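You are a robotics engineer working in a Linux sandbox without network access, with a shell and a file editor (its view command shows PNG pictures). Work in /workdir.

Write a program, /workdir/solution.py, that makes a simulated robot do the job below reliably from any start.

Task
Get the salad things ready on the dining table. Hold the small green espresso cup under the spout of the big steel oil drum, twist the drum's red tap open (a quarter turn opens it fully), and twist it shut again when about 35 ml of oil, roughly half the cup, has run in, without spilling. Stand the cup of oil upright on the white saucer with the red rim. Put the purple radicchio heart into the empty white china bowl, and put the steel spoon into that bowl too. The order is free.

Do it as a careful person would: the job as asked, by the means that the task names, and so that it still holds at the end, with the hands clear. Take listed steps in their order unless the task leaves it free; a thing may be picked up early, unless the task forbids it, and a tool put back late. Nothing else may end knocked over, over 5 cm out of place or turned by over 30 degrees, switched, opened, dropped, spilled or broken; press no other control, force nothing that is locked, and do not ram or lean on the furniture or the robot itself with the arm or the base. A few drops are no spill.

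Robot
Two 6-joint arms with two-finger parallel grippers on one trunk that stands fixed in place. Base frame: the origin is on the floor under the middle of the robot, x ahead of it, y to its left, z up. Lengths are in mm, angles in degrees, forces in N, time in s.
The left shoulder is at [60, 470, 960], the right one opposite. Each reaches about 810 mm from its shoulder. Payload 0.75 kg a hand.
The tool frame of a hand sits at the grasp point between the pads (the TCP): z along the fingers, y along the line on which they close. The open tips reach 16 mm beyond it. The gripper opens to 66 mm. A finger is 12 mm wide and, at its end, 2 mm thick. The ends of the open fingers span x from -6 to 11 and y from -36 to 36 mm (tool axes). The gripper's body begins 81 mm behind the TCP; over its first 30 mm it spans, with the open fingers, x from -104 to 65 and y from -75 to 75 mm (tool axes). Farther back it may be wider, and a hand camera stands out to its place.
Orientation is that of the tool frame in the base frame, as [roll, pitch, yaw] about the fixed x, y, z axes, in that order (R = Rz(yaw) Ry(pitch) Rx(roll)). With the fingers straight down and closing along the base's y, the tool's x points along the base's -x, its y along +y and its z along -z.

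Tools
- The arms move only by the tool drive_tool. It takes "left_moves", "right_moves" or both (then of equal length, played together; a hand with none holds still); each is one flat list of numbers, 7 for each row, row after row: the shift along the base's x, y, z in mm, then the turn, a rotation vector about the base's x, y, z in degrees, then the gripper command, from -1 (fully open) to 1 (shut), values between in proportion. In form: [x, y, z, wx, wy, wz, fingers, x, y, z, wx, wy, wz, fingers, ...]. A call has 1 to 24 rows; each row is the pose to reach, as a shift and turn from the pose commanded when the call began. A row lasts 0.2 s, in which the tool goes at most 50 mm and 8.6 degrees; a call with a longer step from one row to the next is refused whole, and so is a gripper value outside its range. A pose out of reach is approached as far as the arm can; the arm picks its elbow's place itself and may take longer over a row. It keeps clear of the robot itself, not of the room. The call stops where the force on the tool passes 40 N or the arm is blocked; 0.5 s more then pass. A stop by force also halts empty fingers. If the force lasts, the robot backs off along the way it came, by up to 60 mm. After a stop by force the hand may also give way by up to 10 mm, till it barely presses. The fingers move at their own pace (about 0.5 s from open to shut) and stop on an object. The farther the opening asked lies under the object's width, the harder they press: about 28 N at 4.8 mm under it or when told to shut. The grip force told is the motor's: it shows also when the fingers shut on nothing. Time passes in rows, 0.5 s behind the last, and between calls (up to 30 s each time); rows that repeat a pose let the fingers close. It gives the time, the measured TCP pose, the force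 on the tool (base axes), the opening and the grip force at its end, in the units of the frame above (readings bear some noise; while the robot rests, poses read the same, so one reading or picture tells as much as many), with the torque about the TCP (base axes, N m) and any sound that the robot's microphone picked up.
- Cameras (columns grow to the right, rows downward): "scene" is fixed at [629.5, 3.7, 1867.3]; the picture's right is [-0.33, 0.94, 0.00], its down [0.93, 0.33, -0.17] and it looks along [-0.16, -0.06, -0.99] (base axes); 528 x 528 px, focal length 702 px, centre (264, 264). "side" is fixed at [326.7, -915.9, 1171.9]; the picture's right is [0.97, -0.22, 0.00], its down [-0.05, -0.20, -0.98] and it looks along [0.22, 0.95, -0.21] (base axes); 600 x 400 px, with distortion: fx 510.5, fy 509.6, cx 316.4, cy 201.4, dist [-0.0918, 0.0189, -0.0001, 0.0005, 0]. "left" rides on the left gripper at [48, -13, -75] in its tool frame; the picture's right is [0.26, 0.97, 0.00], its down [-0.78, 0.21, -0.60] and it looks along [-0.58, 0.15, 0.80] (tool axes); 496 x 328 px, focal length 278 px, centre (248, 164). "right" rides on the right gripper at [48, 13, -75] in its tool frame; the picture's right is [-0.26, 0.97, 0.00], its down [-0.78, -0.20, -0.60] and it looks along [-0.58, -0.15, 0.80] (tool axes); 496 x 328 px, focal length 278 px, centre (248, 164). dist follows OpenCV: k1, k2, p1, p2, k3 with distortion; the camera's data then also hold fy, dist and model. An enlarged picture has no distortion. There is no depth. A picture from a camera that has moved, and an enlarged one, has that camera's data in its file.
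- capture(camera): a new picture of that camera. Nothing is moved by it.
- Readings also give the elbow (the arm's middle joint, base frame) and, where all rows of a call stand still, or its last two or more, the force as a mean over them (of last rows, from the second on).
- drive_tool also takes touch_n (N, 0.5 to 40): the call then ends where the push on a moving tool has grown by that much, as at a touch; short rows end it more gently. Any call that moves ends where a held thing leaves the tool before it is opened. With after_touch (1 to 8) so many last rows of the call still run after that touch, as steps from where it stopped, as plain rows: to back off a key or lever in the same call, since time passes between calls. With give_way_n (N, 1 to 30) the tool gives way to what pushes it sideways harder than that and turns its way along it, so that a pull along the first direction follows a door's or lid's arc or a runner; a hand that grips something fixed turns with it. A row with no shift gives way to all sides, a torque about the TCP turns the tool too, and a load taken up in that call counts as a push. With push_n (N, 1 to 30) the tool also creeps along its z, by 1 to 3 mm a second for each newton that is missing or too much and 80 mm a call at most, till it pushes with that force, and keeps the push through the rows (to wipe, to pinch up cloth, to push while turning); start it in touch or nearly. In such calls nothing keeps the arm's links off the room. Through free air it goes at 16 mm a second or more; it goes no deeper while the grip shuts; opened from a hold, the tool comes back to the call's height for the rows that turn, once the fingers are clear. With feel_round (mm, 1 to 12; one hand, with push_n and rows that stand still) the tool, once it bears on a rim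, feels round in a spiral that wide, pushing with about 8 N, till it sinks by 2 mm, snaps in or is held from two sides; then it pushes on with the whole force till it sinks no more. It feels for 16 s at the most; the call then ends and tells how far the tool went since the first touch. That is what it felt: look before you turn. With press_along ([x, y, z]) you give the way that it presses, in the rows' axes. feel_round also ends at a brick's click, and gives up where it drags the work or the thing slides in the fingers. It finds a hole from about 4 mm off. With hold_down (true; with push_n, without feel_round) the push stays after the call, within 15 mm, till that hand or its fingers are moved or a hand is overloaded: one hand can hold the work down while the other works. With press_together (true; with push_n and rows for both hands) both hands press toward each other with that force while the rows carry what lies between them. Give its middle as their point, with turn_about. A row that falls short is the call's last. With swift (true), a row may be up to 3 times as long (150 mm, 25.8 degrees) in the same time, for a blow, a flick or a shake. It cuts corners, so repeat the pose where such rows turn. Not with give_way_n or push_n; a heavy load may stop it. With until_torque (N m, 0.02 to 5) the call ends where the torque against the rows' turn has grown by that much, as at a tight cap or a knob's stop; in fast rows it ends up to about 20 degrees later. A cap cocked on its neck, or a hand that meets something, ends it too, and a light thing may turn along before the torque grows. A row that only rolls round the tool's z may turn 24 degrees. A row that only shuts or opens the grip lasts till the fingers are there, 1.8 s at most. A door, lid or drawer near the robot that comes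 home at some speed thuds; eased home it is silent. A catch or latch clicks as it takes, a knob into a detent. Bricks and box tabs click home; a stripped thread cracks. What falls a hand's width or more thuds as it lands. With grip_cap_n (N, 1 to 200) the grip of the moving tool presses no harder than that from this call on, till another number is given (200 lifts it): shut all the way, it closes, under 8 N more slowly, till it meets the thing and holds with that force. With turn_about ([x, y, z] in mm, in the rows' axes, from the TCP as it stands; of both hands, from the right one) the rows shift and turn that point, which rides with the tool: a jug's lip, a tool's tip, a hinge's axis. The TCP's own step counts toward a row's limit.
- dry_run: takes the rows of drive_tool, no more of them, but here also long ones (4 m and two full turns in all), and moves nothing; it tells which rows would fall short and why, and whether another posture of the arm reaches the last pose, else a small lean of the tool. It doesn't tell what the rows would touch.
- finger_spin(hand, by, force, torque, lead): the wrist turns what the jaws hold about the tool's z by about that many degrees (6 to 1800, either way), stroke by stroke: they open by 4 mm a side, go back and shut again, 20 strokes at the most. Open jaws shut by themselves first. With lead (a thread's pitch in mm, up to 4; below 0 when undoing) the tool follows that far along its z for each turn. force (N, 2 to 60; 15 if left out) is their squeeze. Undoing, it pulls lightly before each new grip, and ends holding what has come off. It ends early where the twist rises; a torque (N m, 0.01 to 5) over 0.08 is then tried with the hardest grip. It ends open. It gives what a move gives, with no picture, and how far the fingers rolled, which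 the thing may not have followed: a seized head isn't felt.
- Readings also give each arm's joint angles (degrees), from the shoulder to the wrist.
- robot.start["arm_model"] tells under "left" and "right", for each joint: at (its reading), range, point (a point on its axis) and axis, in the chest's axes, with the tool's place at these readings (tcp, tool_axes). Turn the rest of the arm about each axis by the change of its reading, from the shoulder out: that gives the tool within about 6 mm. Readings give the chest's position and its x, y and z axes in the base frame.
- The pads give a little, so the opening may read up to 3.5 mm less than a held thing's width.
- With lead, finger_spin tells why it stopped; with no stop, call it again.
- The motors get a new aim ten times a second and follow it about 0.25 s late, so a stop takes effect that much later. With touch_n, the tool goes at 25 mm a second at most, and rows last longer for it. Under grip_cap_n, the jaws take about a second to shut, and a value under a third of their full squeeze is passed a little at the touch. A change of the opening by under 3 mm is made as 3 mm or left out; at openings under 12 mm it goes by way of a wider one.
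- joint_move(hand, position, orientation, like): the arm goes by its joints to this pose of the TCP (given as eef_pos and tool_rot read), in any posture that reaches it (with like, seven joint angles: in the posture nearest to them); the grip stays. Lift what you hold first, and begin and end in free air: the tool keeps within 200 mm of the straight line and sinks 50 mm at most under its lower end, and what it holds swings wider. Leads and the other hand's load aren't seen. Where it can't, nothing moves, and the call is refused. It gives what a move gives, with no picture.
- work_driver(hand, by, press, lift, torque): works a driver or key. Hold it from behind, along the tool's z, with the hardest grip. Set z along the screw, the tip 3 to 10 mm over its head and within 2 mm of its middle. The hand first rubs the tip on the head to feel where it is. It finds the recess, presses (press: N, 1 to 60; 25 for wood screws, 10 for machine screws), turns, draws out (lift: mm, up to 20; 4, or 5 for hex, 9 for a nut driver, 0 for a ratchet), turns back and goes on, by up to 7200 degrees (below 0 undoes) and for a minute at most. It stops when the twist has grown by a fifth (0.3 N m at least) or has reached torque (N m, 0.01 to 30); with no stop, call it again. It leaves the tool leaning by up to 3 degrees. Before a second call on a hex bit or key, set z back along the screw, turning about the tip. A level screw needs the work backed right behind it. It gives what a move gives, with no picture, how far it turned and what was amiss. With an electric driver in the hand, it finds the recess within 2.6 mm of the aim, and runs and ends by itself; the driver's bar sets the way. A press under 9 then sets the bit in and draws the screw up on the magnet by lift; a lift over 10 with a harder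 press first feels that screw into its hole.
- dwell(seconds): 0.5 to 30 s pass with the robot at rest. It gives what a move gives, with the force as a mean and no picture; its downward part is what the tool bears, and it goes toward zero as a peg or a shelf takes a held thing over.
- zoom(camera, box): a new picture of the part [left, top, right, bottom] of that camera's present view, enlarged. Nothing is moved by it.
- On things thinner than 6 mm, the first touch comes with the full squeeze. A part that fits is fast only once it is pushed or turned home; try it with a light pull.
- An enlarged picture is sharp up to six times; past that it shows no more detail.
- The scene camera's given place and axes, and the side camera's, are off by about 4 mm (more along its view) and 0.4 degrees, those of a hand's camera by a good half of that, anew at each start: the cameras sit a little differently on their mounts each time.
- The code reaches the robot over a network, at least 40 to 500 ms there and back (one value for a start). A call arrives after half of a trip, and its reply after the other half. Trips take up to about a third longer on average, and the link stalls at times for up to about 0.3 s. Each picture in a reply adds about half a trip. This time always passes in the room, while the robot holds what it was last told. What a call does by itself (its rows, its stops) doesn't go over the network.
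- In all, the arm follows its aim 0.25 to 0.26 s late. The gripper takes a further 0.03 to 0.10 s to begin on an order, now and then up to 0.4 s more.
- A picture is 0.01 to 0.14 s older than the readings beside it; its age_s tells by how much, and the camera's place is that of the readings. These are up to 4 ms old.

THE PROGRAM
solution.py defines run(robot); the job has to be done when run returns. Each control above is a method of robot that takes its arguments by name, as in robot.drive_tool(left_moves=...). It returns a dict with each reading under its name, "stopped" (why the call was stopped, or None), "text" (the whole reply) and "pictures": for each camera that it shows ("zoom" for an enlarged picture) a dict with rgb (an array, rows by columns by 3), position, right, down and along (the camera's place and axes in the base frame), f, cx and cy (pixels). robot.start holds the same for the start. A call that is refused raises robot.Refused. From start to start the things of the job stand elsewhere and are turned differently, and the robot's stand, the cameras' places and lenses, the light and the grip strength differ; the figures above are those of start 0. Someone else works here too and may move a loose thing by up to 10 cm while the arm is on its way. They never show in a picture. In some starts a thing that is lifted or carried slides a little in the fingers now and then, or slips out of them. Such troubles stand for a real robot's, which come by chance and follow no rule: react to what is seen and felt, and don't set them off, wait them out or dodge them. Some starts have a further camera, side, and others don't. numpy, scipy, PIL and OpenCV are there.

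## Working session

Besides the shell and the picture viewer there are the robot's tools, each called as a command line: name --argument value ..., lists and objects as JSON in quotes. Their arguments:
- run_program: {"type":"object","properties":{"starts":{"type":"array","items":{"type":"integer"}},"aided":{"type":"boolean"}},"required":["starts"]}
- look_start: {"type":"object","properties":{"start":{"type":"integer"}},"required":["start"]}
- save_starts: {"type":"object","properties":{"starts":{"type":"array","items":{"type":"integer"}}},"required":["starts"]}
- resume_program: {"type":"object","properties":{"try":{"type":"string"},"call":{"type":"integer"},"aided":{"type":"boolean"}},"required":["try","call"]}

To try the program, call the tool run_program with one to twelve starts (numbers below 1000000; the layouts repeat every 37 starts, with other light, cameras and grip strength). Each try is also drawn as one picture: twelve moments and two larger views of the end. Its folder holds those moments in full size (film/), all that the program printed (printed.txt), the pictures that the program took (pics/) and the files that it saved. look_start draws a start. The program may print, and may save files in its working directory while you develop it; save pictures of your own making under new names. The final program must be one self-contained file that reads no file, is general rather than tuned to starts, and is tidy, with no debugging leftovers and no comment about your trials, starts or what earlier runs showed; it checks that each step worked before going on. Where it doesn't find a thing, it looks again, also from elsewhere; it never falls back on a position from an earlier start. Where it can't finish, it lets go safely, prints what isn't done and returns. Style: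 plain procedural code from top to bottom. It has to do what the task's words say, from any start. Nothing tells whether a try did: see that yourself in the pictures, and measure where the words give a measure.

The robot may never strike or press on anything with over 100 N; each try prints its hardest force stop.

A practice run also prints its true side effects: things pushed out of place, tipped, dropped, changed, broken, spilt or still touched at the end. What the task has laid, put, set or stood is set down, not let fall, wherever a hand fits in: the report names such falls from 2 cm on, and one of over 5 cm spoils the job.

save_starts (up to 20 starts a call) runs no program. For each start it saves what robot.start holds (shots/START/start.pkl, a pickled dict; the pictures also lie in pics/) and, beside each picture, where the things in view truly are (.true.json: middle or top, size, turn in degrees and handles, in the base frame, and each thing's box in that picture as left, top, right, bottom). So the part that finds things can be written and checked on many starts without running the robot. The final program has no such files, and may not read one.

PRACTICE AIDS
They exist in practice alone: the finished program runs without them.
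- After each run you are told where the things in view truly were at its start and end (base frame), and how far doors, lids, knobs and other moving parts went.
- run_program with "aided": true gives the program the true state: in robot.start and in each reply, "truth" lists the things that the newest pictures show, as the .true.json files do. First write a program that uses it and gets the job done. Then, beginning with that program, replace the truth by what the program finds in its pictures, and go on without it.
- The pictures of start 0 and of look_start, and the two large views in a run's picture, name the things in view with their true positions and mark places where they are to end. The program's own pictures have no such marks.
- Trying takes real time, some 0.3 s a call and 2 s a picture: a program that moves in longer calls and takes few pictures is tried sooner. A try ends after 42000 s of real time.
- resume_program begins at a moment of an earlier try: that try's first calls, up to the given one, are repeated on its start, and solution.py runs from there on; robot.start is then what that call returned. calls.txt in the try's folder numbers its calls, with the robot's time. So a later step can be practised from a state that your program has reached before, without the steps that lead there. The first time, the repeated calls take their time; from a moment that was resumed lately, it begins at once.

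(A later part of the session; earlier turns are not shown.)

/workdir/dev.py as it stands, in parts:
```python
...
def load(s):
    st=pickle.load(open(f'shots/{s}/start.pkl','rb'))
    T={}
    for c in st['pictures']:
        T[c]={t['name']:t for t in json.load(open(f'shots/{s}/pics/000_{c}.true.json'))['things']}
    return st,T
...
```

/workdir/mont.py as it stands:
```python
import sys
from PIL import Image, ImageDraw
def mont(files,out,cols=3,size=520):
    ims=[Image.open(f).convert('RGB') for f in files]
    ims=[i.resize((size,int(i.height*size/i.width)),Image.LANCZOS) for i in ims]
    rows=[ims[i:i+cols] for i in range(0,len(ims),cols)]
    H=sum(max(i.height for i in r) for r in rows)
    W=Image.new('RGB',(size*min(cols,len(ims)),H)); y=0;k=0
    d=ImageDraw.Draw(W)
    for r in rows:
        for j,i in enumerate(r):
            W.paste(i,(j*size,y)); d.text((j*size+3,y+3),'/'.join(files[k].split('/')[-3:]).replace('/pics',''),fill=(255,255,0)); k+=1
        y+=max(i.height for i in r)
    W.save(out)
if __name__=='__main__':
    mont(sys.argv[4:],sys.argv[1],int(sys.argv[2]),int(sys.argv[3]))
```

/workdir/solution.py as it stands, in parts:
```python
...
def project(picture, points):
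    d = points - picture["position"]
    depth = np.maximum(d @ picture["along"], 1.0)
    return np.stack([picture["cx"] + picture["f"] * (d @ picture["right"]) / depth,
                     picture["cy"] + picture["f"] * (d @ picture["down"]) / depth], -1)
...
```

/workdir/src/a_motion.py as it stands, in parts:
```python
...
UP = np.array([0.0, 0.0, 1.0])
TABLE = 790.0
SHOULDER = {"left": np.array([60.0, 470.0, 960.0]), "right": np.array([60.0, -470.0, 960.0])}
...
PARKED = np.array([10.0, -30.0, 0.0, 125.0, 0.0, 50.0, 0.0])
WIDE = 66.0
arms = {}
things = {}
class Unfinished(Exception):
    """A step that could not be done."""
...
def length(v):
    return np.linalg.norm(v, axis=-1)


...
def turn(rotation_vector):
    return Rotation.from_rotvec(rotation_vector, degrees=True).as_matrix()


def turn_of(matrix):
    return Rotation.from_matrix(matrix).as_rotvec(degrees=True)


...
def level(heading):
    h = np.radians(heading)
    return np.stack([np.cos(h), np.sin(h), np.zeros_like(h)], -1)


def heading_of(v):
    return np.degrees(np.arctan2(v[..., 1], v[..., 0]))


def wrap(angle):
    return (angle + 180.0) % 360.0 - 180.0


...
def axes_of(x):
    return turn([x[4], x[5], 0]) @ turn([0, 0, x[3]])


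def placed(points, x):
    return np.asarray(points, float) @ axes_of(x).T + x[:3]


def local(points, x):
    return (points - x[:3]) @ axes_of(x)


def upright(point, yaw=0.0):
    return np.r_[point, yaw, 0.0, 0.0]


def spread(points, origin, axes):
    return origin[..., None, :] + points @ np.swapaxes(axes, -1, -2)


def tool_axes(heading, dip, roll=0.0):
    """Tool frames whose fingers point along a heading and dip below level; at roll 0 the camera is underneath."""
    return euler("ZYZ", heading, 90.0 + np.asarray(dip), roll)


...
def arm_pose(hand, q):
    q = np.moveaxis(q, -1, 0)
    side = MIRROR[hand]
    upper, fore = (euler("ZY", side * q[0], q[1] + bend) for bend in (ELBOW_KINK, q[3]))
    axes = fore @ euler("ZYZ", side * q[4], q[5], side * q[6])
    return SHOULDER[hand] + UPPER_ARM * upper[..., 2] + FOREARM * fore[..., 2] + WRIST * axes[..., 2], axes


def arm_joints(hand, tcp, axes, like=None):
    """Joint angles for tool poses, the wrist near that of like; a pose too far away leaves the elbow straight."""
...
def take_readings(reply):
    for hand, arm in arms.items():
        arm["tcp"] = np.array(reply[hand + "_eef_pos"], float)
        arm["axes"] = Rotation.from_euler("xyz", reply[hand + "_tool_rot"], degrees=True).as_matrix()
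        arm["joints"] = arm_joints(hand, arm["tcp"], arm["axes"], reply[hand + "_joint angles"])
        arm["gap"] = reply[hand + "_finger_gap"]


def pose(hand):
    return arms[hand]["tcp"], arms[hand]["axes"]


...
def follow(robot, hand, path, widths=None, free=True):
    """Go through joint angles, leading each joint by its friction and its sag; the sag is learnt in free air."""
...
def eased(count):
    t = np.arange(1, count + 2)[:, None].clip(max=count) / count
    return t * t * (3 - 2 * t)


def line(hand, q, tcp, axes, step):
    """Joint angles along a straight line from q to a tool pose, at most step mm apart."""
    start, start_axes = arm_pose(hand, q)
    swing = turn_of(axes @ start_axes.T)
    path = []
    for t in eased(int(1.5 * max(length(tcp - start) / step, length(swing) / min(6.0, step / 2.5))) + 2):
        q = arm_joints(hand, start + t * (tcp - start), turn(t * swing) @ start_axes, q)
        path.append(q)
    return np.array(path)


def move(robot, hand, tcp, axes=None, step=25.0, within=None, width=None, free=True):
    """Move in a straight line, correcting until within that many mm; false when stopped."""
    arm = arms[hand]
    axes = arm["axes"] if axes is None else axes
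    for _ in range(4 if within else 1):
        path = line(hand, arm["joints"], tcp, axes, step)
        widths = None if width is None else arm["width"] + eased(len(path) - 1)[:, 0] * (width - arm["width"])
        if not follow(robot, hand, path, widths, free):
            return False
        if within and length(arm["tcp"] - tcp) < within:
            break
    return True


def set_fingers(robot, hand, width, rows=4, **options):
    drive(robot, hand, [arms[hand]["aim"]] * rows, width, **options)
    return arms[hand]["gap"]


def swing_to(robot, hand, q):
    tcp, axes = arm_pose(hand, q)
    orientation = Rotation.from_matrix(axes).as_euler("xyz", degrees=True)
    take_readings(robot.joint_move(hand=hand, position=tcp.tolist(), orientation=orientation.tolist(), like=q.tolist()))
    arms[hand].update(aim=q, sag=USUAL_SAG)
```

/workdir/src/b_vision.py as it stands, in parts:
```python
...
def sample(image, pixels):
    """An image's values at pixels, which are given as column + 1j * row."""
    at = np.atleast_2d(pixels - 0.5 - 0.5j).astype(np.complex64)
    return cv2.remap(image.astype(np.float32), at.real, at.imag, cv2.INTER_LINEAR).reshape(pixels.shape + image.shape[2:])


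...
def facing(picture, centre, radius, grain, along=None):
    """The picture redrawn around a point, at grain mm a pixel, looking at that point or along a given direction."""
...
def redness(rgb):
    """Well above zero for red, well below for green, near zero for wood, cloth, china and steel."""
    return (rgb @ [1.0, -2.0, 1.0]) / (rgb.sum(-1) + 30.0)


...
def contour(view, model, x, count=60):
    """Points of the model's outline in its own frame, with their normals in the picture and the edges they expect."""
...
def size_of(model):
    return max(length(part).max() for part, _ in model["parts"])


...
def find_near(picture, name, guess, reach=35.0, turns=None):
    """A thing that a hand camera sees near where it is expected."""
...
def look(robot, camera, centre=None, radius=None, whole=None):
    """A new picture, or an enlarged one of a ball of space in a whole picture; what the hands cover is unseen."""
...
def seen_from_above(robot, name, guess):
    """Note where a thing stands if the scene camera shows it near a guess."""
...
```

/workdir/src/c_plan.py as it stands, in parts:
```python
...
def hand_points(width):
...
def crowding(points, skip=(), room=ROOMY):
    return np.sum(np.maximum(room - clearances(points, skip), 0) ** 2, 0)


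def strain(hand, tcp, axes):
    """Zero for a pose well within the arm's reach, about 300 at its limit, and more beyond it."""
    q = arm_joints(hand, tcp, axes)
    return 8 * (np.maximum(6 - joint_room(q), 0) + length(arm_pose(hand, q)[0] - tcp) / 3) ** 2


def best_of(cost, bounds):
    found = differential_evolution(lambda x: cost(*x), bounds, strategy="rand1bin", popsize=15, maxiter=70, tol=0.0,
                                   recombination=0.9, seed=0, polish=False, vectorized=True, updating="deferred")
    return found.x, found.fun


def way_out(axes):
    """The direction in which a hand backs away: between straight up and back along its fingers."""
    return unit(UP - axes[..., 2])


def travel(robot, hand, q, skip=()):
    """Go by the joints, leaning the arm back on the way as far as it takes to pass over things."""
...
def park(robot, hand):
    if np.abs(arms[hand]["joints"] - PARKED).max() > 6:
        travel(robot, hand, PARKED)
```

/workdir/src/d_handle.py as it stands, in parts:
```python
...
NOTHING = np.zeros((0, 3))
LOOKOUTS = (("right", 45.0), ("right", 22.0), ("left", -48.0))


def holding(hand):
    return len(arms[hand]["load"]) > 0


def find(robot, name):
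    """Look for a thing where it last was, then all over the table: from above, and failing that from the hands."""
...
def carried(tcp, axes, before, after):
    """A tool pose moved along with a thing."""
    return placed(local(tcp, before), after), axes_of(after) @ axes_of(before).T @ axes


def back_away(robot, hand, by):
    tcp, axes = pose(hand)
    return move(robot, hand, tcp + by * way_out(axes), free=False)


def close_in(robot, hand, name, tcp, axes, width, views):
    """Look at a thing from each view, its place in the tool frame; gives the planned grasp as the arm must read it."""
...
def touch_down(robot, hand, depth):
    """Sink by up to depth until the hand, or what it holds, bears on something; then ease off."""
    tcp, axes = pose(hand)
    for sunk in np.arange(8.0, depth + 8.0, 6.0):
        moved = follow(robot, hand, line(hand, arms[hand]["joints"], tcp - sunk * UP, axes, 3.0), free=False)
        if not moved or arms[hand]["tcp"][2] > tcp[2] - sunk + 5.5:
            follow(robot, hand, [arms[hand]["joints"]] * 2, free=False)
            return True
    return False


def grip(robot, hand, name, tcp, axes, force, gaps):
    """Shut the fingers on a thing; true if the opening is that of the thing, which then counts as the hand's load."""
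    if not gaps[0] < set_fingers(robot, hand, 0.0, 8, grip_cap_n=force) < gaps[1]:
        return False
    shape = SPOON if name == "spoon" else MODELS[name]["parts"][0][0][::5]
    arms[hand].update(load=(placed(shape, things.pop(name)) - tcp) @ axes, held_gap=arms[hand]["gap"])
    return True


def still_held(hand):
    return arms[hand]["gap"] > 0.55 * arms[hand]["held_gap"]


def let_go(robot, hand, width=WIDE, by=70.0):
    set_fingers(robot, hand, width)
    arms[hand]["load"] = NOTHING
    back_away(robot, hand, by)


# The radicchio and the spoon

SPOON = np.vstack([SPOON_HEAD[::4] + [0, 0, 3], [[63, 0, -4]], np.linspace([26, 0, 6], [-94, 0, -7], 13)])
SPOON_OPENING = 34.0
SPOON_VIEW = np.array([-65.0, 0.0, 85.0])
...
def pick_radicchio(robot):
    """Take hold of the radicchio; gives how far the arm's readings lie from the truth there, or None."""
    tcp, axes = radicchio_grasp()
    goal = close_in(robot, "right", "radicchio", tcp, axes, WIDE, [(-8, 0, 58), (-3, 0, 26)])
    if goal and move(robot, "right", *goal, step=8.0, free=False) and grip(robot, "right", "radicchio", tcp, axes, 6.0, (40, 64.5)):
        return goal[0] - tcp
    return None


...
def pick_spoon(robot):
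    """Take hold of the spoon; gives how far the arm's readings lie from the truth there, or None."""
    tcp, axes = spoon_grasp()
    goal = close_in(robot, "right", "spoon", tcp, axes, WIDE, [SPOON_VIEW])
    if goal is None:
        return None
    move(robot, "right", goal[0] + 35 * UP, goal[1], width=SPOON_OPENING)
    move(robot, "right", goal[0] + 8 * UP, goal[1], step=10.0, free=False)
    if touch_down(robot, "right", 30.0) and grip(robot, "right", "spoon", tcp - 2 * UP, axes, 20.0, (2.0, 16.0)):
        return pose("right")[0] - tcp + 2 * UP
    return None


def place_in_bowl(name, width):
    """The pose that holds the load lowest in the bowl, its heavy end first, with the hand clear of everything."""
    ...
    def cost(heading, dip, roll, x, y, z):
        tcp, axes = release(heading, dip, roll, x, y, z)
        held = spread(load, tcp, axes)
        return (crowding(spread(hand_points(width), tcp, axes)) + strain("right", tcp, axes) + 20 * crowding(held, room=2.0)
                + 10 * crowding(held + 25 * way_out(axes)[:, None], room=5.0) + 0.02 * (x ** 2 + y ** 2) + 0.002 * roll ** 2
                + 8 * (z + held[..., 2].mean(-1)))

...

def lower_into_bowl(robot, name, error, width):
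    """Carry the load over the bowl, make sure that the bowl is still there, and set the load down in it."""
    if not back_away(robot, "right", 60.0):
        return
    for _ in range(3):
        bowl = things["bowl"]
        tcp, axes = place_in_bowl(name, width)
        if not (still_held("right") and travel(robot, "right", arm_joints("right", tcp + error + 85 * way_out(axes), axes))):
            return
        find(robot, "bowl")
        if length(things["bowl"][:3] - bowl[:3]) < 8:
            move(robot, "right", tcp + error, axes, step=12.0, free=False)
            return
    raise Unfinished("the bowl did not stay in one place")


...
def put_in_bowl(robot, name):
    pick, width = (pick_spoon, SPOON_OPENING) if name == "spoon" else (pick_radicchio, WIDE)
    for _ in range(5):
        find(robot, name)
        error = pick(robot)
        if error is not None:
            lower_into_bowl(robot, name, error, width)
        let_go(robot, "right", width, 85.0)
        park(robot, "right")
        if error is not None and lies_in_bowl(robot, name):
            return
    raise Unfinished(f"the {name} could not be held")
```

```bash
cd /workdir && python - <<'E'
s=open('src/a_motion.py').read()
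a=s.index("def line("); b=s.index("def move(")
s=s[:a]+'''def joints_along(hand, poses):
    path = [arms[hand]["joints"]]
    for tcp, axes in poses:
        path.append(arm_joints(hand, tcp, axes, path[-1]))
    return np.array(path[1:])


def line(hand, tcp, axes, step, bulge=0.0):
    """Joint angles along a straight or bulging line to a tool pose, at most step mm apart."""
    start, start_axes = pose(hand)
    swing = turn_of(axes @ start_axes.T)
    shares = eased(int(1.5 * max(length(tcp - start) / step, length(swing) / min(6.0, step / 2.5))) + 2)
    return joints_along(hand, [(start + t * (tcp - start) + np.sin(np.pi * t) * bulge, turn(t * swing) @ start_axes)
                               for t in shares])


'''+s[b:]
a=s.index("def move("); b=s.index("def set_fingers(")
s=s[:a]+'''def move(robot, hand, tcp, axes=None, step=25.0, width=None, free=True):
    """Move in a straight line, the fingers keeping pace if a new opening is given; false when stopped."""
    arm = arms[hand]
    path = line(hand, tcp, arm["axes"] if axes is None else axes, step)
    widths = None if width is None else arm["width"] + eased(len(path) - 1)[:, 0] * (width - arm["width"])
    return follow(robot, hand, path, widths, free)


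'''+s[b:]
open('src/a_motion.py','w').write(s)

s=open('src/c_plan.py').read()
s=s.replace('strategy="rand1bin", popsize=15, maxiter=70','strategy="randtobest1bin", popsize=20, maxiter=70')
open('src/c_plan.py','w').write(s)

s=open('src/d_handle.py').read()
s=s.replace('line(hand, arms[hand]["joints"], tcp - sunk * UP, axes, 3.0)','line(hand, tcp - sunk * UP, axes, 3.0)')
a=s.index("def grip("); b=s.index("def still_held(")
s=s[:a]+'''def grip(robot, hand, name, tcp, axes):
    """Shut the fingers on a thing at a planned grasp; if the opening fits, it becomes the hand's load."""
    arm = arms[hand]
    force, least, most, shape = HOLDS[name]
    if not least < set_fingers(robot, hand, 0.0, 8, grip_cap_n=force) < most:
        return False
    arm.update(load=(placed(shape, things.pop(name)) - tcp) @ axes, held_gap=arm["gap"],
               bias=(arm["tcp"] - tcp, axes.T @ arm["axes"]))
    return True


def as_read(hand, tcp, axes):
    """What the arm must read to be at a true pose, going by what it read when it gripped its load."""
    shift, twist = arms[hand]["bias"]
    return tcp + shift, axes @ twist


'''+s[b:]
s=s.replace('''LOOKOUTS = (("right", 45.0), ("right", 22.0), ("left", -48.0))
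''','''LOOKOUTS = (("right", 45.0), ("right", 22.0), ("left", -48.0))
SPOON = np.vstack([SPOON_HEAD[::4] + [0, 0, 3], [[63, 0, -4]], np.linspace([26, 0, 6], [-94, 0, -7], 13)])

# The grip force, the least and the most opening of a good hold, and the shape that the hand then carries.
HOLDS = {"spoon": (20.0, 2.0, 16.0, SPOON), "radicchio": (6.0, 42.0, 64.5, RADICCHIO[::5]),
         "cup": (15.0, 46.0, 58.0, CUP_BODY[::3])}
''').replace('''SPOON = np.vstack([SPOON_HEAD[::4] + [0, 0, 3], [[63, 0, -4]], np.linspace([26, 0, 6], [-94, 0, -7], 13)])
SPOON_OPENING''','SPOON_OPENING')
s=s.replace('''    """Take hold of the radicchio; gives how far the arm's readings lie from the truth there, or None."""
''','').replace('''    """Take hold of the spoon; gives how far the arm's readings lie from the truth there, or None."""
''','')
s=s.replace('''    if goal and move(robot, "right", *goal, step=8.0, free=False) and grip(robot, "right", "radicchio", tcp, axes, 6.0, (40, 64.5)):
        return goal[0] - tcp
    return None
''','''    return goal and move(robot, "right", *goal, step=8.0, free=False) and grip(robot, "right", "radicchio", tcp, axes)
''')
s=s.replace('''    if goal is None:
        return None
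    move(robot, "right", goal[0] + 35 * UP, goal[1], width=SPOON_OPENING)
    move(robot, "right", goal[0] + 8 * UP, goal[1], step=10.0, free=False)
    if touch_down(robot, "right", 30.0) and grip(robot, "right", "spoon", tcp - 2 * UP, axes, 20.0, (2.0, 16.0)):
        return pose("right")[0] - tcp + 2 * UP
    return None
''','''    return (goal and move(robot, "right", goal[0] + 35 * UP, goal[1], width=SPOON_OPENING)
            and move(robot, "right", goal[0] + 8 * UP, goal[1], step=10.0, free=False)
            and touch_down(robot, "right", 30.0) and grip(robot, "right", "spoon", tcp - 2 * UP, axes))
''')
s=s.replace("+ 8 * (z + held[..., 2].mean(-1)))","+ 0.4 * (held[..., 2].mean(-1) - TABLE - 20) ** 2 + 6 * z)")
s=s.replace("def lower_into_bowl(robot, name, error, width):","def lower_into_bowl(robot, name, width):")
s=s.replace('''        tcp, axes = place_in_bowl(name, width)
        if not (still_held("right") and travel(robot, "right", arm_joints("right", tcp + error + 85 * way_out(axes), axes))):''','''        tcp, axes = as_read("right", *place_in_bowl(name, width))
        if not (still_held("right") and travel(robot, "right", arm_joints("right", tcp + 85 * way_out(axes), axes))):''').replace('move(robot, "right", tcp + error, axes, step=12.0','move(robot, "right", tcp, axes, step=12.0')
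s=s.replace('''        error = pick(robot)
        if error is not None:
            lower_into_bowl(robot, name, error, width)''','''        picked = pick(robot)
        if picked:
            lower_into_bowl(robot, name, width)''').replace("if error is not None and lies_in_bowl","if picked and lies_in_bowl")
s=s.replace("# The radicchio and the spoon","# The spoon and the radicchio")
open('src/d_handle.py','w').write(s)
E
cat > src/e_oil.py <<'E'


# The cup and the oil

OIL_ML = 35.0
CUP_DIP = 32.0
UNDER_SPOUT = np.array([6.0, -7.0, -88.0])
FORK, OPEN_ANGLE, USUAL_FLOW = 24.0, 36.0, 9.5
CUP_INSIDE = np.array([[-22.0, 13.5], [-10.4, 22.0], [7.0, 23.9], [25.0, 24.9]])


def cup_grasp(centre, heading):
    return centre + 14 * UP - 2 * level(heading), tool_axes(heading, CUP_DIP)


def best_heading(centre, usual, skip, handle=None):
    """The way for the left hand to point at a cup: clear of things, and with the fingers clear of the handle."""
    def cost(heading):
        tcp, axes = cup_grasp(centre, heading)
        crowd = sum(crowding(spread(hand_points(WIDE), tcp - back * axes[..., 2], axes), skip) for back in (0, 50))
        off = 0.0 if handle is None else np.abs(wrap(handle - heading))
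        return (crowd + strain("left", tcp, axes) + 0.05 * (heading - usual) ** 2
                + 3 * np.maximum(np.minimum(off - 42, 158 - off), 0) ** 2)

    headings = usual + np.arange(-70.0, 71.0, 2.0)
    return headings[cost(headings).argmin()]


def pick_cup(robot):
    find(robot, "cup")
    cup = things["cup"]
    tcp, axes = cup_grasp(cup[:3], best_heading(cup[:3], heading_of(cup[:3] - SHOULDER["left"]), ["cup"], cup[3]))
    goal = close_in(robot, "left", "cup", tcp, axes, WIDE, [(-8, 0, 60), (-3, 0, 28)])
    return goal and move(robot, "left", *goal, step=8.0, free=False) and grip(robot, "left", "cup", tcp, axes)


def move_cup(robot, centre, heading):
    """Carry the cup upright to a place, in a line that bulges out round the tap as far as it must."""
    arm = arms["left"]
    goal = as_read("left", *cup_grasp(centre, heading))
    points = np.vstack([hand_points(arm["gap"]), arm["load"]])
    paths = [line("left", *goal, 12.0, bulge * level(things["lever"][3])) for bulge in (0, 30, 60, 90)]
    crowd = [crowding(spread(points, *arm_pose("left", path)) - arm["bias"][0], room=8.0).max() for path in paths]
    return follow(robot, "left", paths[np.argmin(np.add(crowd, [0, 20, 30, 40]))]) and still_held("left")


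def lift_cup(robot, by):
    return move(robot, "left", pose("left")[0] + by * UP, step=8.0) and still_held("left")


def spout_places():
    """Where the cup's middle is under the spout and just short of it, and the heading of the hand that holds it."""
    lever = things["lever"]
    under = placed(UNDER_SPOUT, lever)
    return under, under - 58 * level(lever[3] + 105), lever[3] + 105


def bring_under_spout(robot):
    """Stand the cup beside the spout to feel the table's height, grip it anew, and slide it under, just off the table."""
    under, beside, heading = spout_places()
    if not (lift_cup(robot, 26.0) and move_cup(robot, beside + 26 * UP, heading) and lift_cup(robot, -16.0)
            and touch_down(robot, "left", 30.0) and still_held("left")):
        return False
    set_fingers(robot, "left", WIDE)
    things["cup"] = upright(beside)
    return (grip(robot, "left", "cup", *cup_grasp(beside, heading)) and lift_cup(robot, 3.0)
            and move_cup(robot, under + 3 * UP, heading))


def fork_pose(skew, dip, angle, clear, width):
    """The right hand astride the lever, camera on top, its left fingertip that clear of the lever at that angle."""
    lever = things["lever"]
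    heading = lever[3] + 180 + skew
    axes = tool_axes(heading, dip, 180.0)
    tip = lever[:3] - 3 * UP + (33 + angle / 7) * level(lever[3] + angle) + 6 * level(lever[3] + angle - 90)
    return tip + (clear - width / 2) * level(heading + 90) - 16 * axes[..., 2], axes


def fork_slant():
    """Skew and dip keep the right hand off the left one; as much of them as the arm's reach allows."""
    def cost(skew, dip):
        poses = [fork_pose(skew, dip, angle, clear, FORK) for angle, clear in ((0, 16), (OPEN_ANGLE, 0))]
        return sum(strain("right", tcp + [8, 8, 8], turn(-4 * level(things["lever"][3] - 90)) @ axes)
                   for tcp, axes in poses) / 2 - 10 * skew - 8 * dip

    return best_of(cost, [(0, 18), (15, 30)])[0]


def see_tap(picture, lever, reach):
    """The lever and the cup as the right hand's camera sees them; the cup's rim tells which way is up."""
    cup, quality = find_near(picture, "cup", np.r_[placed(UNDER_SPOUT + 3 * UP, lever), lever[3:]], reach)
    if quality < 0.45:
        return lever, None
    seen, quality = find_near(picture, "lever", np.r_[lever[:4], cup[4:]], reach)
    return (seen, cup) if quality > 0.45 else (lever, None)


def oil_in(picture, cup):
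    """Millilitres in the cup, from the height at which its far wall turns from white to the oil's olive."""
    heights = np.arange(-20.0, 22.0, 0.25)
    radii = np.interp(heights, *CUP_INSIDE.T)
    around = level(heading_of(-local(picture["position"], cup)) + np.arange(-60, 61, 3))
    wall = project(picture, placed(radii[:, None, None] * around + heights[:, None, None] * UP, cup))
    rgb = sample(cv2.GaussianBlur(picture["rgb"], (0, 0), 1.0), wall)
    blue = np.log(rgb[..., 2] + 15)
    plain = (sample(picture["seen"], wall) > 0.99) & (redness(rgb) < 0.1)
    steps = np.clip(blue[6:] - blue[:-6], -0.5, 0.5) * (plain[6:] & plain[:-6])
    score = steps.mean(1)
    if score.max() < 0.04:
        return 0.0
    top = score.argmax() + 3
    return float(np.pi * np.sum(radii[:top] ** 2) * 0.25 / 1000 + 1.3)


def line_up(robot, slant):
    """Bring the open right hand astride the lever and the cup's mouth under the spout; gives the lever as seen."""
    true = lever = things["lever"]
    tcp, axes = fork_pose(*slant, 0, 14, WIDE)
    aside, back = level(true[3] + 90), level(true[3] + slant[0])
    swing_to(robot, "right", arm_joints("right", arm_pose("right", PARKED)[0] + [60, 120, 0], tool_axes(30.0, 25.0, 180.0)))
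    travel(robot, "right", arm_joints("right", tcp + 90 * back + 40 * aside + 30 * UP, axes))
    for offset, reach in ((45 * back + 25 * aside + 10 * UP, 35.0), (28 * back, 20.0), (0, 12.0), (0, 12.0), (0, 12.0)):
        move(robot, "right", *carried(tcp + offset, axes, true, lever), step=12.0)
        lever, cup = see_tap(look(robot, "right"), lever, reach)
        if cup is None:
            continue
        off = (UNDER_SPOUT - local(cup[:3], lever)) * [1, 1, 0] @ axes_of(true).T
        if length(off) > 3.0:
            move(robot, "left", pose("left")[0] + off, step=6.0)
        elif np.ndim(offset) == 0:
            return lever
    raise Unfinished("the cup could not be lined up with the spout")


def twist_tap(robot, slant, lever, hold_rows):
    """Close the fork round the lever and press it shut; with hold_rows, first swing it open for so many rows."""
    def at(angle, clear, width=FORK):
        return carried(*fork_pose(*slant, angle, clear, width), things["lever"], lever)

    shut = at(0, FORK - 7)
    move(robot, "right", *shut, step=4.0, width=FORK, free=False)
    if hold_rows is not None:
        swing = [at(0, 0), at(0.6 * OPEN_ANGLE, 0)]
        stroke = swing + [at(OPEN_ANGLE, 0)] * (hold_rows + 1) + swing[::-1] + [shut] * 3
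        if not follow(robot, "right", joints_along("right", stroke), free=False):
            move(robot, "right", *shut, free=False)
    move(robot, "right", *at(0, 14, WIDE), step=4.0, width=WIDE, free=False)


def check_tap(robot, slant, lever):
    """Make sure that the lever stands as it did when shut; gives the millilitres in the cup."""
    for _ in range(4):
        whole = look(robot, "right")
        seen, cup = see_tap(whole, lever, 10.0)
        if cup is not None and abs(wrap(seen[3] - lever[3])) < 4:
            picture = look(robot, "right", cup[:3] + 15 * UP, 42.0, whole)
            cup = fit(picture, MODELS["cup"], cup, cup, [5, 5, 5, 0.1, 4, 4], 0.3)[0]
            return oil_in(picture, cup)
        twist_tap(robot, slant, lever, None)
    raise Unfinished("the tap and the cup could not be checked")


def draw_oil(robot):
    """Let the oil in by short, brisk turns of the tap, each timed by what the earlier ones brought."""
    slant = fork_slant()
    set_fingers(robot, "right", WIDE, 1, grip_cap_n=30.0)
    lever = line_up(robot, slant)
    oil, seconds, flow = 0.0, 0.0, USUAL_FLOW
    while oil < OIL_ML - 2.5:
        wanted = min(OIL_ML - oil, 16.0) / flow
        if seconds + wanted > 8.0 or not still_held("left"):
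            raise Unfinished(f"only about {oil:.0f} ml ran in")
        hold_rows = int(np.clip(round(wanted / 0.2 - 2.5), 0, 15))
        twist_tap(robot, slant, lever, hold_rows)
        seconds += 0.2 * (hold_rows + 2.5)
        oil = check_tap(robot, slant, lever)
        flow = max(oil / seconds, USUAL_FLOW / 2)
    move(robot, "right", pose("right")[0] + 80 * level(things["lever"][3] + slant[0]) + 10 * UP, step=12.0)
    back_away(robot, "right", 80.0)
    swing_to(robot, "right", PARKED)


def fill_cup(robot):
    for _ in range(4):
        find(robot, "lever")
        if pick_cup(robot) and bring_under_spout(robot):
            draw_oil(robot)
            _, beside, heading = spout_places()
            move_cup(robot, beside + 3 * UP, heading)
            return
        let_go(robot, "left")
        park(robot, "left")
    raise Unfinished("the cup could not be held")


def set_on_saucer(robot):
    """Carry the cup over the saucer, make sure that the saucer is still there, and stand the cup on it."""
    if not lift_cup(robot, 30.0):
        return
    for _ in range(3):
        saucer = things["saucer"]
        over = saucer[:3] + 43 * UP
        heading = best_heading(over - 18 * UP, heading_of(over - SHOULDER["left"]), [])
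        if not move_cup(robot, over, heading):
            return
        find(robot, "saucer")
        if length(things["saucer"][:3] - saucer[:3]) < 5:
            lift_cup(robot, -10.0)
            touch_down(robot, "left", 30.0)
            return
    raise Unfinished("the saucer did not stay in one place")


def stands_on_saucer(robot):
    find(robot, "saucer")
    return (seen_from_above(robot, "cup", things["saucer"])
            and length(things["cup"][:2] - things["saucer"][:2]) < 14)


def serve_cup(robot):
    for _ in range(4):
        find(robot, "saucer")
        if holding("left") or pick_cup(robot):
            set_on_saucer(robot)
        let_go(robot, "left")
        park(robot, "left")
        if stands_on_saucer(robot):
            return
    raise Unfinished("the cup could not be stood on the saucer")
E
cat > src/f_run.py <<'E'


def survey(robot):
    for hand in SHOULDER:
        arms[hand] = dict(width=WIDE, load=NOTHING)
    take_readings(robot.start)
    for hand in arms:
        swing_to(robot, hand, PARKED)
    for name in MODELS:
        find(robot, name)


def run(robot):
    survey(robot)
    put_in_bowl(robot, "spoon")
    put_in_bowl(robot, "radicchio")
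    fill_cup(robot)
    serve_cup(robot)
E
cat > wrap.py <<'E'


# ---- development wrapper ----
import traceback, time as _time
from PIL import Image
np.set_printoptions(precision=1,suppress=True,linewidth=220)
NAMES={'cup':'espresso cup','saucer':'saucer','radicchio':'radicchio heart','bowl':'china bowl','spoon':'spoon','lever':'oil tap'}
D={'n':0,'t':0,'T':{},'k':0}
def true_pose(n):
    t=D['T'].get(NAMES[n])
    if t is None: return None
    c=np.array(t['centre'],float); yaw=t.get('yaw',0)
    if n=='cup': c=c-11*level(yaw)
    if n=='saucer': c[2]=803
    if n=='bowl': c[2]=864
    if n=='radicchio': yaw+=90
    if n=='lever': c=np.array([*t['pivot'][:2],904.]); yaw=225+t['now']
    return np.r_[c,wrap(yaw),t.get('tilt',0),0]
def say(*a): print(f"[{D['n']} {D['t']:.0f}s]",*a)
class Proxy:
    def __init__(s,r): s.r=r; s.start=r.start; s.Refused=r.Refused; s.note(r.start)
    def note(s,rep):
        D['t']=rep.get('clock',D['t'])
        for t in rep.get('truth') or []: D['T'][t['name']]=t
    def __getattr__(s,k):
        def f(**kw):
            D['n']+=1; rep=getattr(s.r,k)(**kw); s.note(rep)
            if rep.get('stopped'): say('STOPPED',k,rep['stopped'])
            for key in rep:
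                if 'sound' in key and rep[key]: say('SOUND',rep[key])
            return rep
        return f
def overlay(tag,p,model,x,size=260):
    rad=size_of(model)+20
    v=facing(p,x[:3],rad,2*rad/size); im=np.clip(v['rgb'],0,255).astype(np.uint8); im[~v['seen']]=im[~v['seen']]//2+np.uint8([0,0,70])
    for a in project(v,placed(contour(v,model,x)[0],x)): cv2.circle(im,(int(a.real),int(a.imag)),1,(0,255,255),-1)
    D['k']+=1; Image.fromarray(cv2.resize(im,(size,size))).save(f"o{D['n']:03d}_{D['k']:02d}_{tag}.png")
def hook(name,after):
    f=globals()[name]
    def g(*a,**k):
        r=f(*a,**k); after(r,*a,**k); return r
    globals()[name]=g
def diff(x,n):
    t=true_pose(n)
    return '' if t is None else f'true {t[:5]} err {x[:3]-t[:3]}'
def _near(r,p,n,*a,**k): say('near',n,r[0],f'q{r[1]:.2f}',diff(r[0],n)); overlay(n,p,MODELS[n],r[0])
hook('find_near',_near)
def _table(r,p,n,c,reach,grain):
    if reach<400 or r[1]<.5: say('top',n,r[0][:4],f'q{r[1]:.2f}',diff(r[0],n))
    if reach<400 and r[1]<.8: overlay('top'+n,p,MODELS[n],r[0])
hook('find_on_table',_table)
def hdr(axes): return Rotation.from_matrix(axes).as_euler('ZYZ',degrees=True)-[0,90,0]
def _follow(r,robot,hand,path,*a,**k):
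    t,R=arm_pose(hand,path[-1]); A=arms[hand]
    say(' ',hand[0],len(path),'at',A['tcp'],hdr(A['axes']).round(),'err',A['tcp']-t,f"rot {length(turn_of(A['axes']@R.T)):.1f} gap {A['gap']:.1f}",'q',A['joints'].round()[[0,1,3,4,5,6]],'' if r else 'STOP')
hook('follow',_follow)
hook('grip',lambda r,robot,hand,n,*a: say('grip',n,r,arms[hand]['gap'],'bias',arms[hand].get('bias',[0])[0]))
hook('touch_down',lambda r,*a: say('touch',r))
hook('lies_in_bowl',lambda r,robot,n: say('in bowl',n,r,things.get(n),D['T'].get(NAMES[n])))
hook('stands_on_saucer',lambda r,robot: say('on saucer',r,things.get('cup'),D['T'].get(NAMES['cup'])))
hook('fork_slant',lambda r: say('slant',r))
hook('see_tap',lambda r,*a: r[1] is not None and say('cup in lever',local(r[1][:3],r[0]), 'true', None if true_pose('cup') is None else local(true_pose('cup')[:3],upright(true_pose('lever')[:3],225))))
def _oil(r,p,cup): say('OIL',round(r,1),cup,D['T'].get(NAMES['cup'])); overlay('oil',p,MODELS['cup'],cup,400)
hook('oil_in',_oil)
hook('twist_tap',lambda r,robot,sl,lv,h: say('twist',h))
_run=run
def run(robot):
    try: (globals().get('trial') or _run)(Proxy(robot))
    except Exception: traceback.print_exc(); print(traceback.format_exc())
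    say('end')
E
cat > mk.sh <<'E'
#!/bin/sh
# mk.sh [trial.py]  -> solution.py with the development wrapper
cat src/*.py wrap.py $1 > solution.py && python -c "import solution"
E
chmod +x mk.sh; cat > tr1.py <<'E'
def trial(robot):
    survey(robot)
    put_in_bowl(robot,'spoon')
    put_in_bowl(robot,'radicchio')
E
./mk.sh tr1.py
```

```text
(no output)
```

run_program --starts '[7]' --aided true

```text
start 7: the program ran to its end; ended at 95 s after 53 calls; force stops 1, the hardest at 40 N; side effects: none; picture: runs/018_start7/film.png
truly, at the start (base frame, mm): espresso cup middle [460.0, 134.0, 816.0], turned 135.0 degrees; saucer middle [374.0, 2.0, 797.0], turned 114.0 degrees; radicchio heart middle [658.0, -35.0, 816.0], turned 135.0 degrees; china bowl middle [700.0, -219.0, 829.0], turned 135.0 degrees; spoon middle [499.0, -81.0, 799.0], turned 23.0 degrees; oil tap middle [592.0, 54.0, 904.0], turned to 0.0 degrees (shut 0.0, open 90.0)
truly, at the end (base frame, mm): espresso cup middle [460.0, 134.0, 816.0], turned 135.0 degrees; saucer middle [374.0, 2.0, 797.0], turned 114.0 degrees; radicchio heart middle [674.0, -222.0, 826.0], turned 100.0 degrees; china bowl middle [699.0, -219.0, 829.0], turned 135.0 degrees; spoon middle [749.0, -260.0, 851.0], turned 141.0 degrees; oil drum middle [718.0, 181.0, 1032.0], turned -45.0 degrees; oil tap middle [592.0, 54.0, 904.0], turned to -0.0 degrees (shut 0.0, open 90.0)
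truly, parts that move: oil tap turns from 0 (shut) to 90 (open) degrees: 0 at the start, 0 to 0 on the way, -0 at the end
0. -137.] err [ 332.   157.  -148.6] rot 132.9 gap 34.3 q [  21.   55.   35.   -9.   62. -119.] STOP
[32 49s] top bowl [ 701.2 -221.   864.     0.1] q0.93 true [ 700. -220.  864.  134.    0.] err [ 1.2 -1.   0. ]
[33 49s] in bowl spoon True [ 745.  -264.6  840.   133.7  -43.9  -15.4] {'name': 'spoon', 'centre': [742.0, -258.0, 848.0], 'size': [189.0, 39.0, 18.0], 'yaw': 140.0, 'tilt': 35, 'foot_top_z': [785.0, 910.0], 'handles': [[759.0, -272.0, 862.0]]}
[34 49s] top radicchio [657.8 -39.8 816.   52.6] q1.00 true [ 658.  -35.  816. -135.    0.] err [-0.2 -4.8 -0. ]
[37 65s]   r 52 at [587.2 -68.2 879.9] [ 21.  33. -14.] err [ 1.2  0.9 -6.5] rot 0.6 gap 34.3 q [ 43.  42.  78. -76.  18.  73.] 
[38 67s]   r 5 at [605.6 -62.1 838.3] [ 21.  33. -14.] err [-0.3 -0.5 -8.4] rot 0.2 gap 66.0 q [ 42.  50.  72. -80.  18.  77.] 
[39 67s] near radicchio [655.8 -43.6 813.6  52.6   0.   -0. ] q0.98 true [ 658.  -35.  816. -135.    0.] err [-2.2 -8.6 -2.4]
[40 68s]   r 4 at [632.3 -53.9 828.7] [ 21.  33. -14.] err [ 1.3 -0.  -2. ] rot 0.8 gap 66.0 q [ 41.  56.  62. -70.  18.  66.] 
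[41 68s] near radicchio [657.7 -42.2 813.2  52.6   0.   -0. ] q0.98 true [ 658.  -35.  816. -135.    0.] err [-0.3 -7.2 -2.8]
[42 71s]   r 7 at [655.4 -42.6 819.5] [ 21.  33. -14.] err [1.  0.8 1.1] rot 0.8 gap 66.0 q [ 40.  63.  49. -54.  20.  49.] 
[43 74s] grip radicchio True 55.4 bias [ 1.2 -1.8 -2.7]
[44 75s]   r 6 at [629.5 -54.1 866.6] [ 21.  33. -14.] err [ 0.6 -1.1 -4.6] rot 0.3 gap 54.1 q [ 41.  52.  63. -61.  19.  57.] 
[45 81s]   r 18 at [ 662.9 -227.4  922.9] [ -4.  65. -10.] err [-2.7  0.6 -0.8] rot 0.4 gap 54.1 q [ 26.  53.  36. -13.  70.  22.] 
[46 81s] top bowl [ 701.3 -223.2  864.    -2.8] q0.96 true [ 700. -220.  864.  134.    0.] err [ 1.3 -3.2  0. ]
[47 84s]   r 13 at [ 682.1 -228.6  839.5] [ -5.  65. -11.] err [-1.9  1.2 -1.2] rot 0.4 gap 54.1 q [ 25.  62.  32. -14.  64.  23.] 
[49 88s]   r 8 at [ 663.2 -227.5  915.5] [ -5.  65. -11.] err [-1.2 -0.3 -6.5] rot 0.4 gap 66.0 q [ 26.  53.  36. -13.  70.  22.] 
[51 94s]   r 27 at [ 366.2 -414.6 1065.6] [11. 54.  0.] err [-4.   0.7  5.7] rot 1.4 gap 66.0 q [ 10. -32. 125.   1.  50.  -1.] 
[52 94s] top bowl [ 699.6 -223.6  864.    -0.5] q0.89 true [ 699. -219.  864.  135.    0.] err [ 0.6 -4.6  0. ]
[53 94s] in bowl radicchio True [ 675.6 -225.9  824.     5.7    7.3   10.4] {'name': 'radicchio heart', 'centre': [674.0, -222.0, 826.0], 'size': [60.0, 75.0, 52.0], 'yaw': 100.0, 'tilt': 2, 'foot_top_z': [799.0, 853.0]}
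[53 94s] end
```

```bash
cd /workdir && head -45 runs/018_start7/printed.txt | cut -c1-250; ls runs/018_start7 runs/018_start7/film; cat runs/018_start7/calls.txt | sed -n 20,34p | cut -c1-300
```

```text
[4 4s] top lever [607.7  69.2 904.  224.8] q1.00 true [ 608.   71.  904. -135.    0.] err [-0.3 -1.8 -0. ]
[6 4s] top bowl [ 700.8 -223.3  864.    -0.6] q0.89 true [ 700. -219.  864.  135.    0.] err [ 0.8 -4.3  0. ]
[8 4s] top saucer [374.6  -1.3 803.1   0. ] q1.00 true [374.   2. 803. 114.   0.] err [ 0.6 -3.3  0.1]
[10 4s] top radicchio [657.8 -39.9 816.   52.7] q1.00 true [ 658.  -35.  816. -135.    0.] err [-0.2 -4.9  0. ]
[12 4s] top cup [466.6 125.  816.   -0.6] q0.99 true [467.8 126.2 816.  135.    0. ] err [-1.2 -1.2  0. ]
[14 4s] top spoon [498.2 -85.  799.   23.1] q0.93 true [499. -81. 799.  23.   0.] err [-0.8 -4.  -0. ]
[15 4s] top spoon [498.1 -84.9 799.   23. ] q0.93 true [499. -81. 799.  23.   0.] err [-0.9 -3.9 -0. ]
[16 16s]   r 20 at [ 435.2 -113.   939. ] [ -4.  90. -27.] err [ 0.5 -1.1  1. ] rot 0.3 gap 66.0 q [44. 35. 62. -0. 83. 21.] 
[17 18s]   r 5 at [ 435.  -110.9  894.4] [60. 90. 37.] err [0.3 1.  1.4] rot 0.5 gap 66.0 q [44. 36. 67.  0. 76. 20.] 
[18 18s] near spoon [517.3 -78.1 782.3  20.   -2.   -2.6] q0.87 true [499. -81. 799.  23.   0.] err [ 18.3   2.9 -16.7]
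[19 20s]   r 9 at [512.3 -78.8 823.1] [-43.  87. -63.] err [-0.8  0.4 -3. ] rot 0.4 gap 35.4 q [42. 65. 27. -3. 88. 22.] 
[20 22s]   r 6 at [513.5 -78.1 807. ] [-33.  87. -53.] err [0.4 1.1 7.9] rot 0.3 gap 34.7 q [42. 65. 30. -3. 84. 22.] 
[21 24s]   r 7 at [513.6 -77.9 806.9] [-33.  87. -53.] err [0.1 0.2 7.9] rot 0.1 gap 34.3 q [42. 65. 29. -3. 84. 22.] 
[22 25s]   r 2 at [513.5 -78.1 807.1] [-33.  87. -53.] err [-0.1 -0.2  0.2] rot 0.0 gap 34.7 q [42. 65. 30. -3. 84. 22.] 
[22 25s] touch True
[23 28s] grip spoon True 3.4 bias [17.8 10.2  0.2]
[24 30s]   r 6 at [511.7 -75.6 866. ] [-29.  87. -49.] err [ 0.8 -0.1 -0.2] rot 0.1 gap 3.4 q [42. 67. 15. -3. 97. 22.] 
[26 40s]   r 40 at [ 714.7 -251.4  931.1] [   5.   58. -139.] err [ 0.2  0.  -0.7] rot 0.1 gap 3.4 q [  21.   65.   12.   -9.   73. -122.] 
[27 40s] top bowl [ 701.5 -221.1  864.    -0.3] q0.94 true [ 700. -219.  864.  135.    0.] err [ 1.5 -2.1  0. ]
[28 44s]   r 13 at [ 729.6 -252.8  850.3] [   5.   58. -139.] err [-0.1 -0.5  1. ] rot 0.2 gap 3.1 q [  20.   71.   15.   -9.   63. -122.] 
[30 48s]   r 8 at [ 704.3 -256.3  908.5] [   4.   60. -139.] err [-0.7 -0.9 -6.1] rot 0.5 gap 34.3 q [  21.   56.   34.   -9.   62. -120.] 
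[31 49s] STOPPED drive_tool stopped in row 4 (right hand): the force on the tool passed its limit at 40 N (the readings are from after the stop); the commanded pose is now the measured one
[31 49s]   r 35 at [ 702.2 -258.3  911.3] [   5.   60. -137.] err [ 332.   157.  -148.6] rot 132.9 gap 34.3 q [  21.   55.   35.   -9.   62. -119.] STOP
[32 49s] top bowl [ 701.2 -221.   864.     0.1] q0.93 true [ 700. -220.  864.  134.    0.] err [ 1.2 -1.   0. ]
[33 49s] in bowl spoon True [ 745.  -264.6  840.   133.7  -43.9  -15.4] {'name': 'spoon', 'centre': [742.0, -258.0, 848.0], 'size': [189.0, 39.0, 18.0], 'yaw': 140.0, 'tilt': 35, 'foot_top_z': [785.0, 910.0], 'handles': [[759.0, -272.0, 862.0]]}
[34 49s] top radicchio [657.8 -39.8 816.   52.6] q1.00 true [ 658.  -35.  816. -135.    0.] err [-0.2 -4.8 -0. ]
[37 65s]   r 52 at [587.2 -68.2 879.9] [ 21.  33. -14.] err [ 1.2  0.9 -6.5] rot 0.6 gap 34.3 q [ 43.  42.  78. -76.  18.  73.] 
[38 67s]   r 5 at [605.6 -62.1 838.3] [ 21.  33. -14.] err [-0.3 -0.5 -8.4] rot 0.2 gap 66.0 q [ 42.  50.  72. -80.  18.  77.] 
[39 67s] near radicchio [655.8 -43.6 813.6  52.6   0.   -0. ] q0.98 true [ 658.  -35.  816. -135.    0.] err [-2.2 -8.6 -2.4]
[40 68s]   r 4 at [632.3 -53.9 828.7] [ 21.  33. -14.] err [ 1.3 -0.  -2. ] rot 0.8 gap 66.0 q [ 41.  56.  62. -70.  18.  66.] 
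[41 68s] near radicchio [657.7 -42.2 813.2  52.6   0.   -0. ] q0.98 true [ 658.  -35.  816. -135.    0.] err [-0.3 -7.2 -2.8]
[42 71s]   r 7 at [655.4 -42.6 819.5] [ 21.  33. -14.] err [1.  0.8 1.1] rot 0.8 gap 66.0 q [ 40.  63.  49. -54.  20.  49.] 
[43 74s] grip radicchio True 55.4 bias [ 1.2 -1.8 -2.7]
[44 75s]   r 6 at [629.5 -54.1 866.6] [ 21.  33. -14.] err [ 0.6 -1.1 -4.6] rot 0.3 gap 54.1 q [ 41.  52.  63. -61.  19.  57.] 
[45 81s]   r 18 at [ 662.9 -227.4  922.9] [ -4.  65. -10.] err [-2.7  0.6 -0.8] rot 0.4 gap 54.1 q [ 26.  53.  36. -13.  70.  22.] 
[46 81s] top bowl [ 701.3 -223.2  864.    -2.8] q0.96 true [ 700. -220.  864.  134.    0.] err [ 1.3 -3.2  0. ]
[47 84s]   r 13 at [ 682.1 -228.6  839.5] [ -5.  65. -11.] err [-1.9  1.2 -1.2] rot 0.4 gap 54.1 q [ 25.  62.  32. -14.  64.  23.] 
[49 88s]   r 8 at [ 663.2 -227.5  915.5] [ -5.  65. -11.] err [-1.2 -0.3 -6.5] rot 0.4 gap 66.0 q [ 26.  53.  36. -13.  70.  22.] 
[51 94s]   r 27 at [ 366.2 -414.6 1065.6] [11. 54.  0.] err [-4.   0.7  5.7] rot 1.4 gap 66.0 q [ 10. -32. 125.   1.  50.  -1.] 
[52 94s] top bowl [ 699.6 -223.6  864.    -0.5] q0.89 true [ 699. -219.  864.  135.    0.] err [ 0.6 -4.6  0. ]
[53 94s] in bowl radicchio True [ 675.6 -225.9  824.     5.7    7.3   10.4] {'name': 'radicchio heart', 'centre': [674.0, -222.0, 826.0], 'size': [60.0, 75.0, 52.0], 'yaw': 100.0, 'tilt': 2, 'foot_top_z': [799.0, 853.0]}
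[53 94s] end
runs/018_start7:
calls.txt
film
film.png
o018_01_spoon.png
o039_02_radicchio.png
o041_03_radicchio.png
pics
printed.txt
solution.py

runs/018_start7/film:
00_0s.png
01_5s.png
02_5s.png
03_6s.png
04_16s.png
05_28s.png
06_36s.png
07_49s.png
08_64s.png
09_81s.png
10_86s.png
11_95s.png
20 22.1 s drive_tool
21 24.1 s drive_tool
22 25.0 s drive_tool
23 28.4 s drive_tool
24 30.2 s drive_tool
25 36.0 s drive_tool
26 40.4 s drive_tool
27 40.5 s zoom
28 43.8 s drive_tool
29 45.4 s drive_tool
30 47.6 s drive_tool
31 48.9 s drive_tool
32 49.0 s zoom
33 49.2 s zoom
34 51.5 s zoom
```

View /workdir/runs/018_start7/film.png

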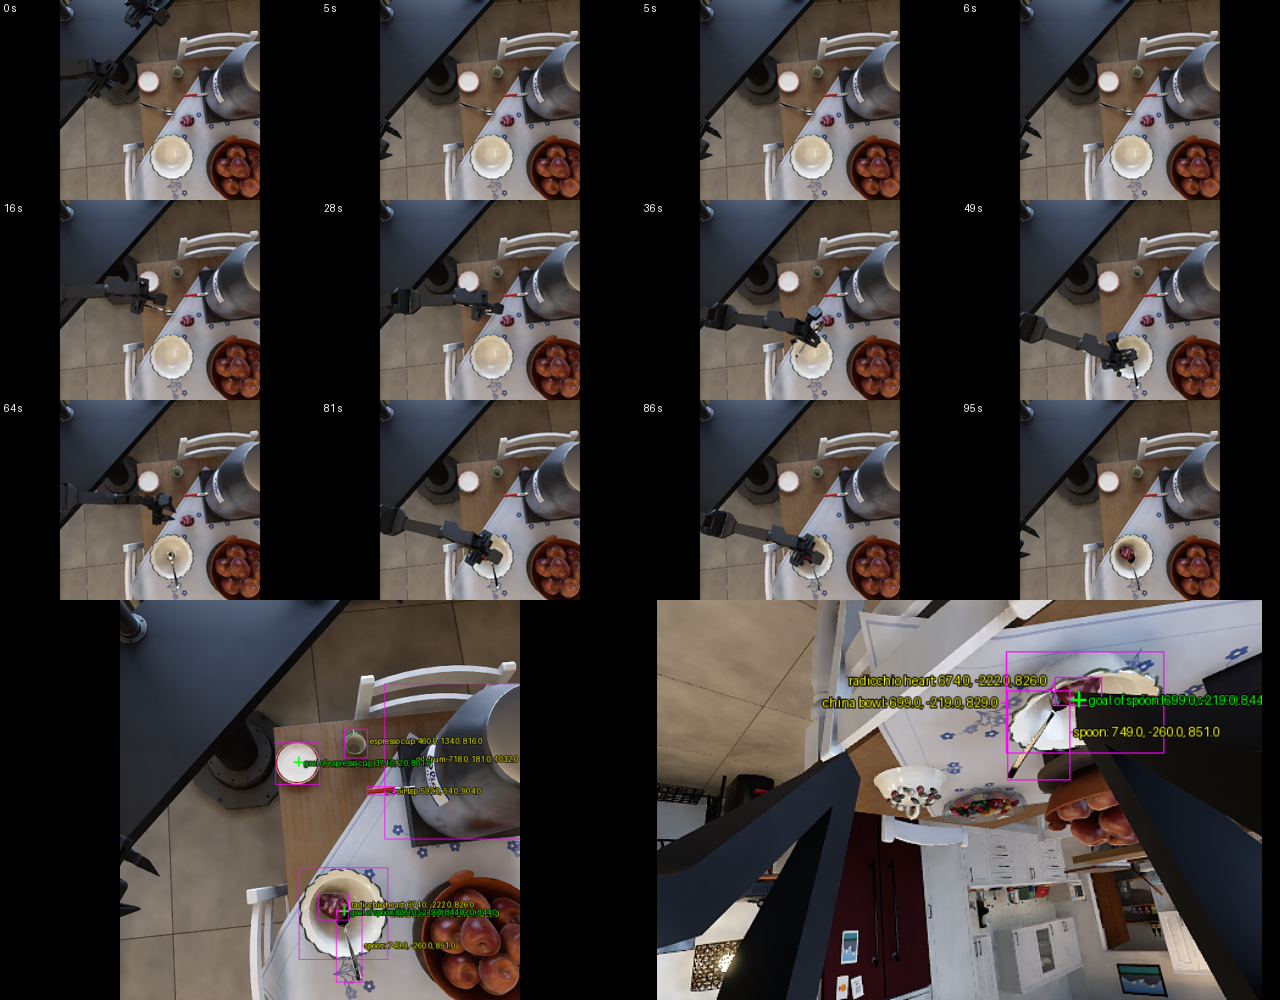

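```bash
cd /workdir && python mont.py /tmp/m.png 4 450 runs/018_start7/pics/018_right.png runs/018_start7/o0*.png
```

```text
Traceback (most recent call last):
  File "/workdir/mont.py", line 16, in <module>
    mont(sys.argv[4:],sys.argv[1],int(sys.argv[2]),int(sys.argv[3]))
    ~~~~^^^^^^^^^^^^^^^^^^^^^^^^^^^^^^^^^^^^^^^^^^^^^^^^^^^^^^^^^^^^
  File "/workdir/mont.py", line 4, in mont
    ims=[Image.open(f).convert('RGB') for f in files]
         ~~~~~~~~~~^^^
FileNotFoundError: [Errno 2] No such file or directory: 'runs/018_start7/pics/018_right.png'
```

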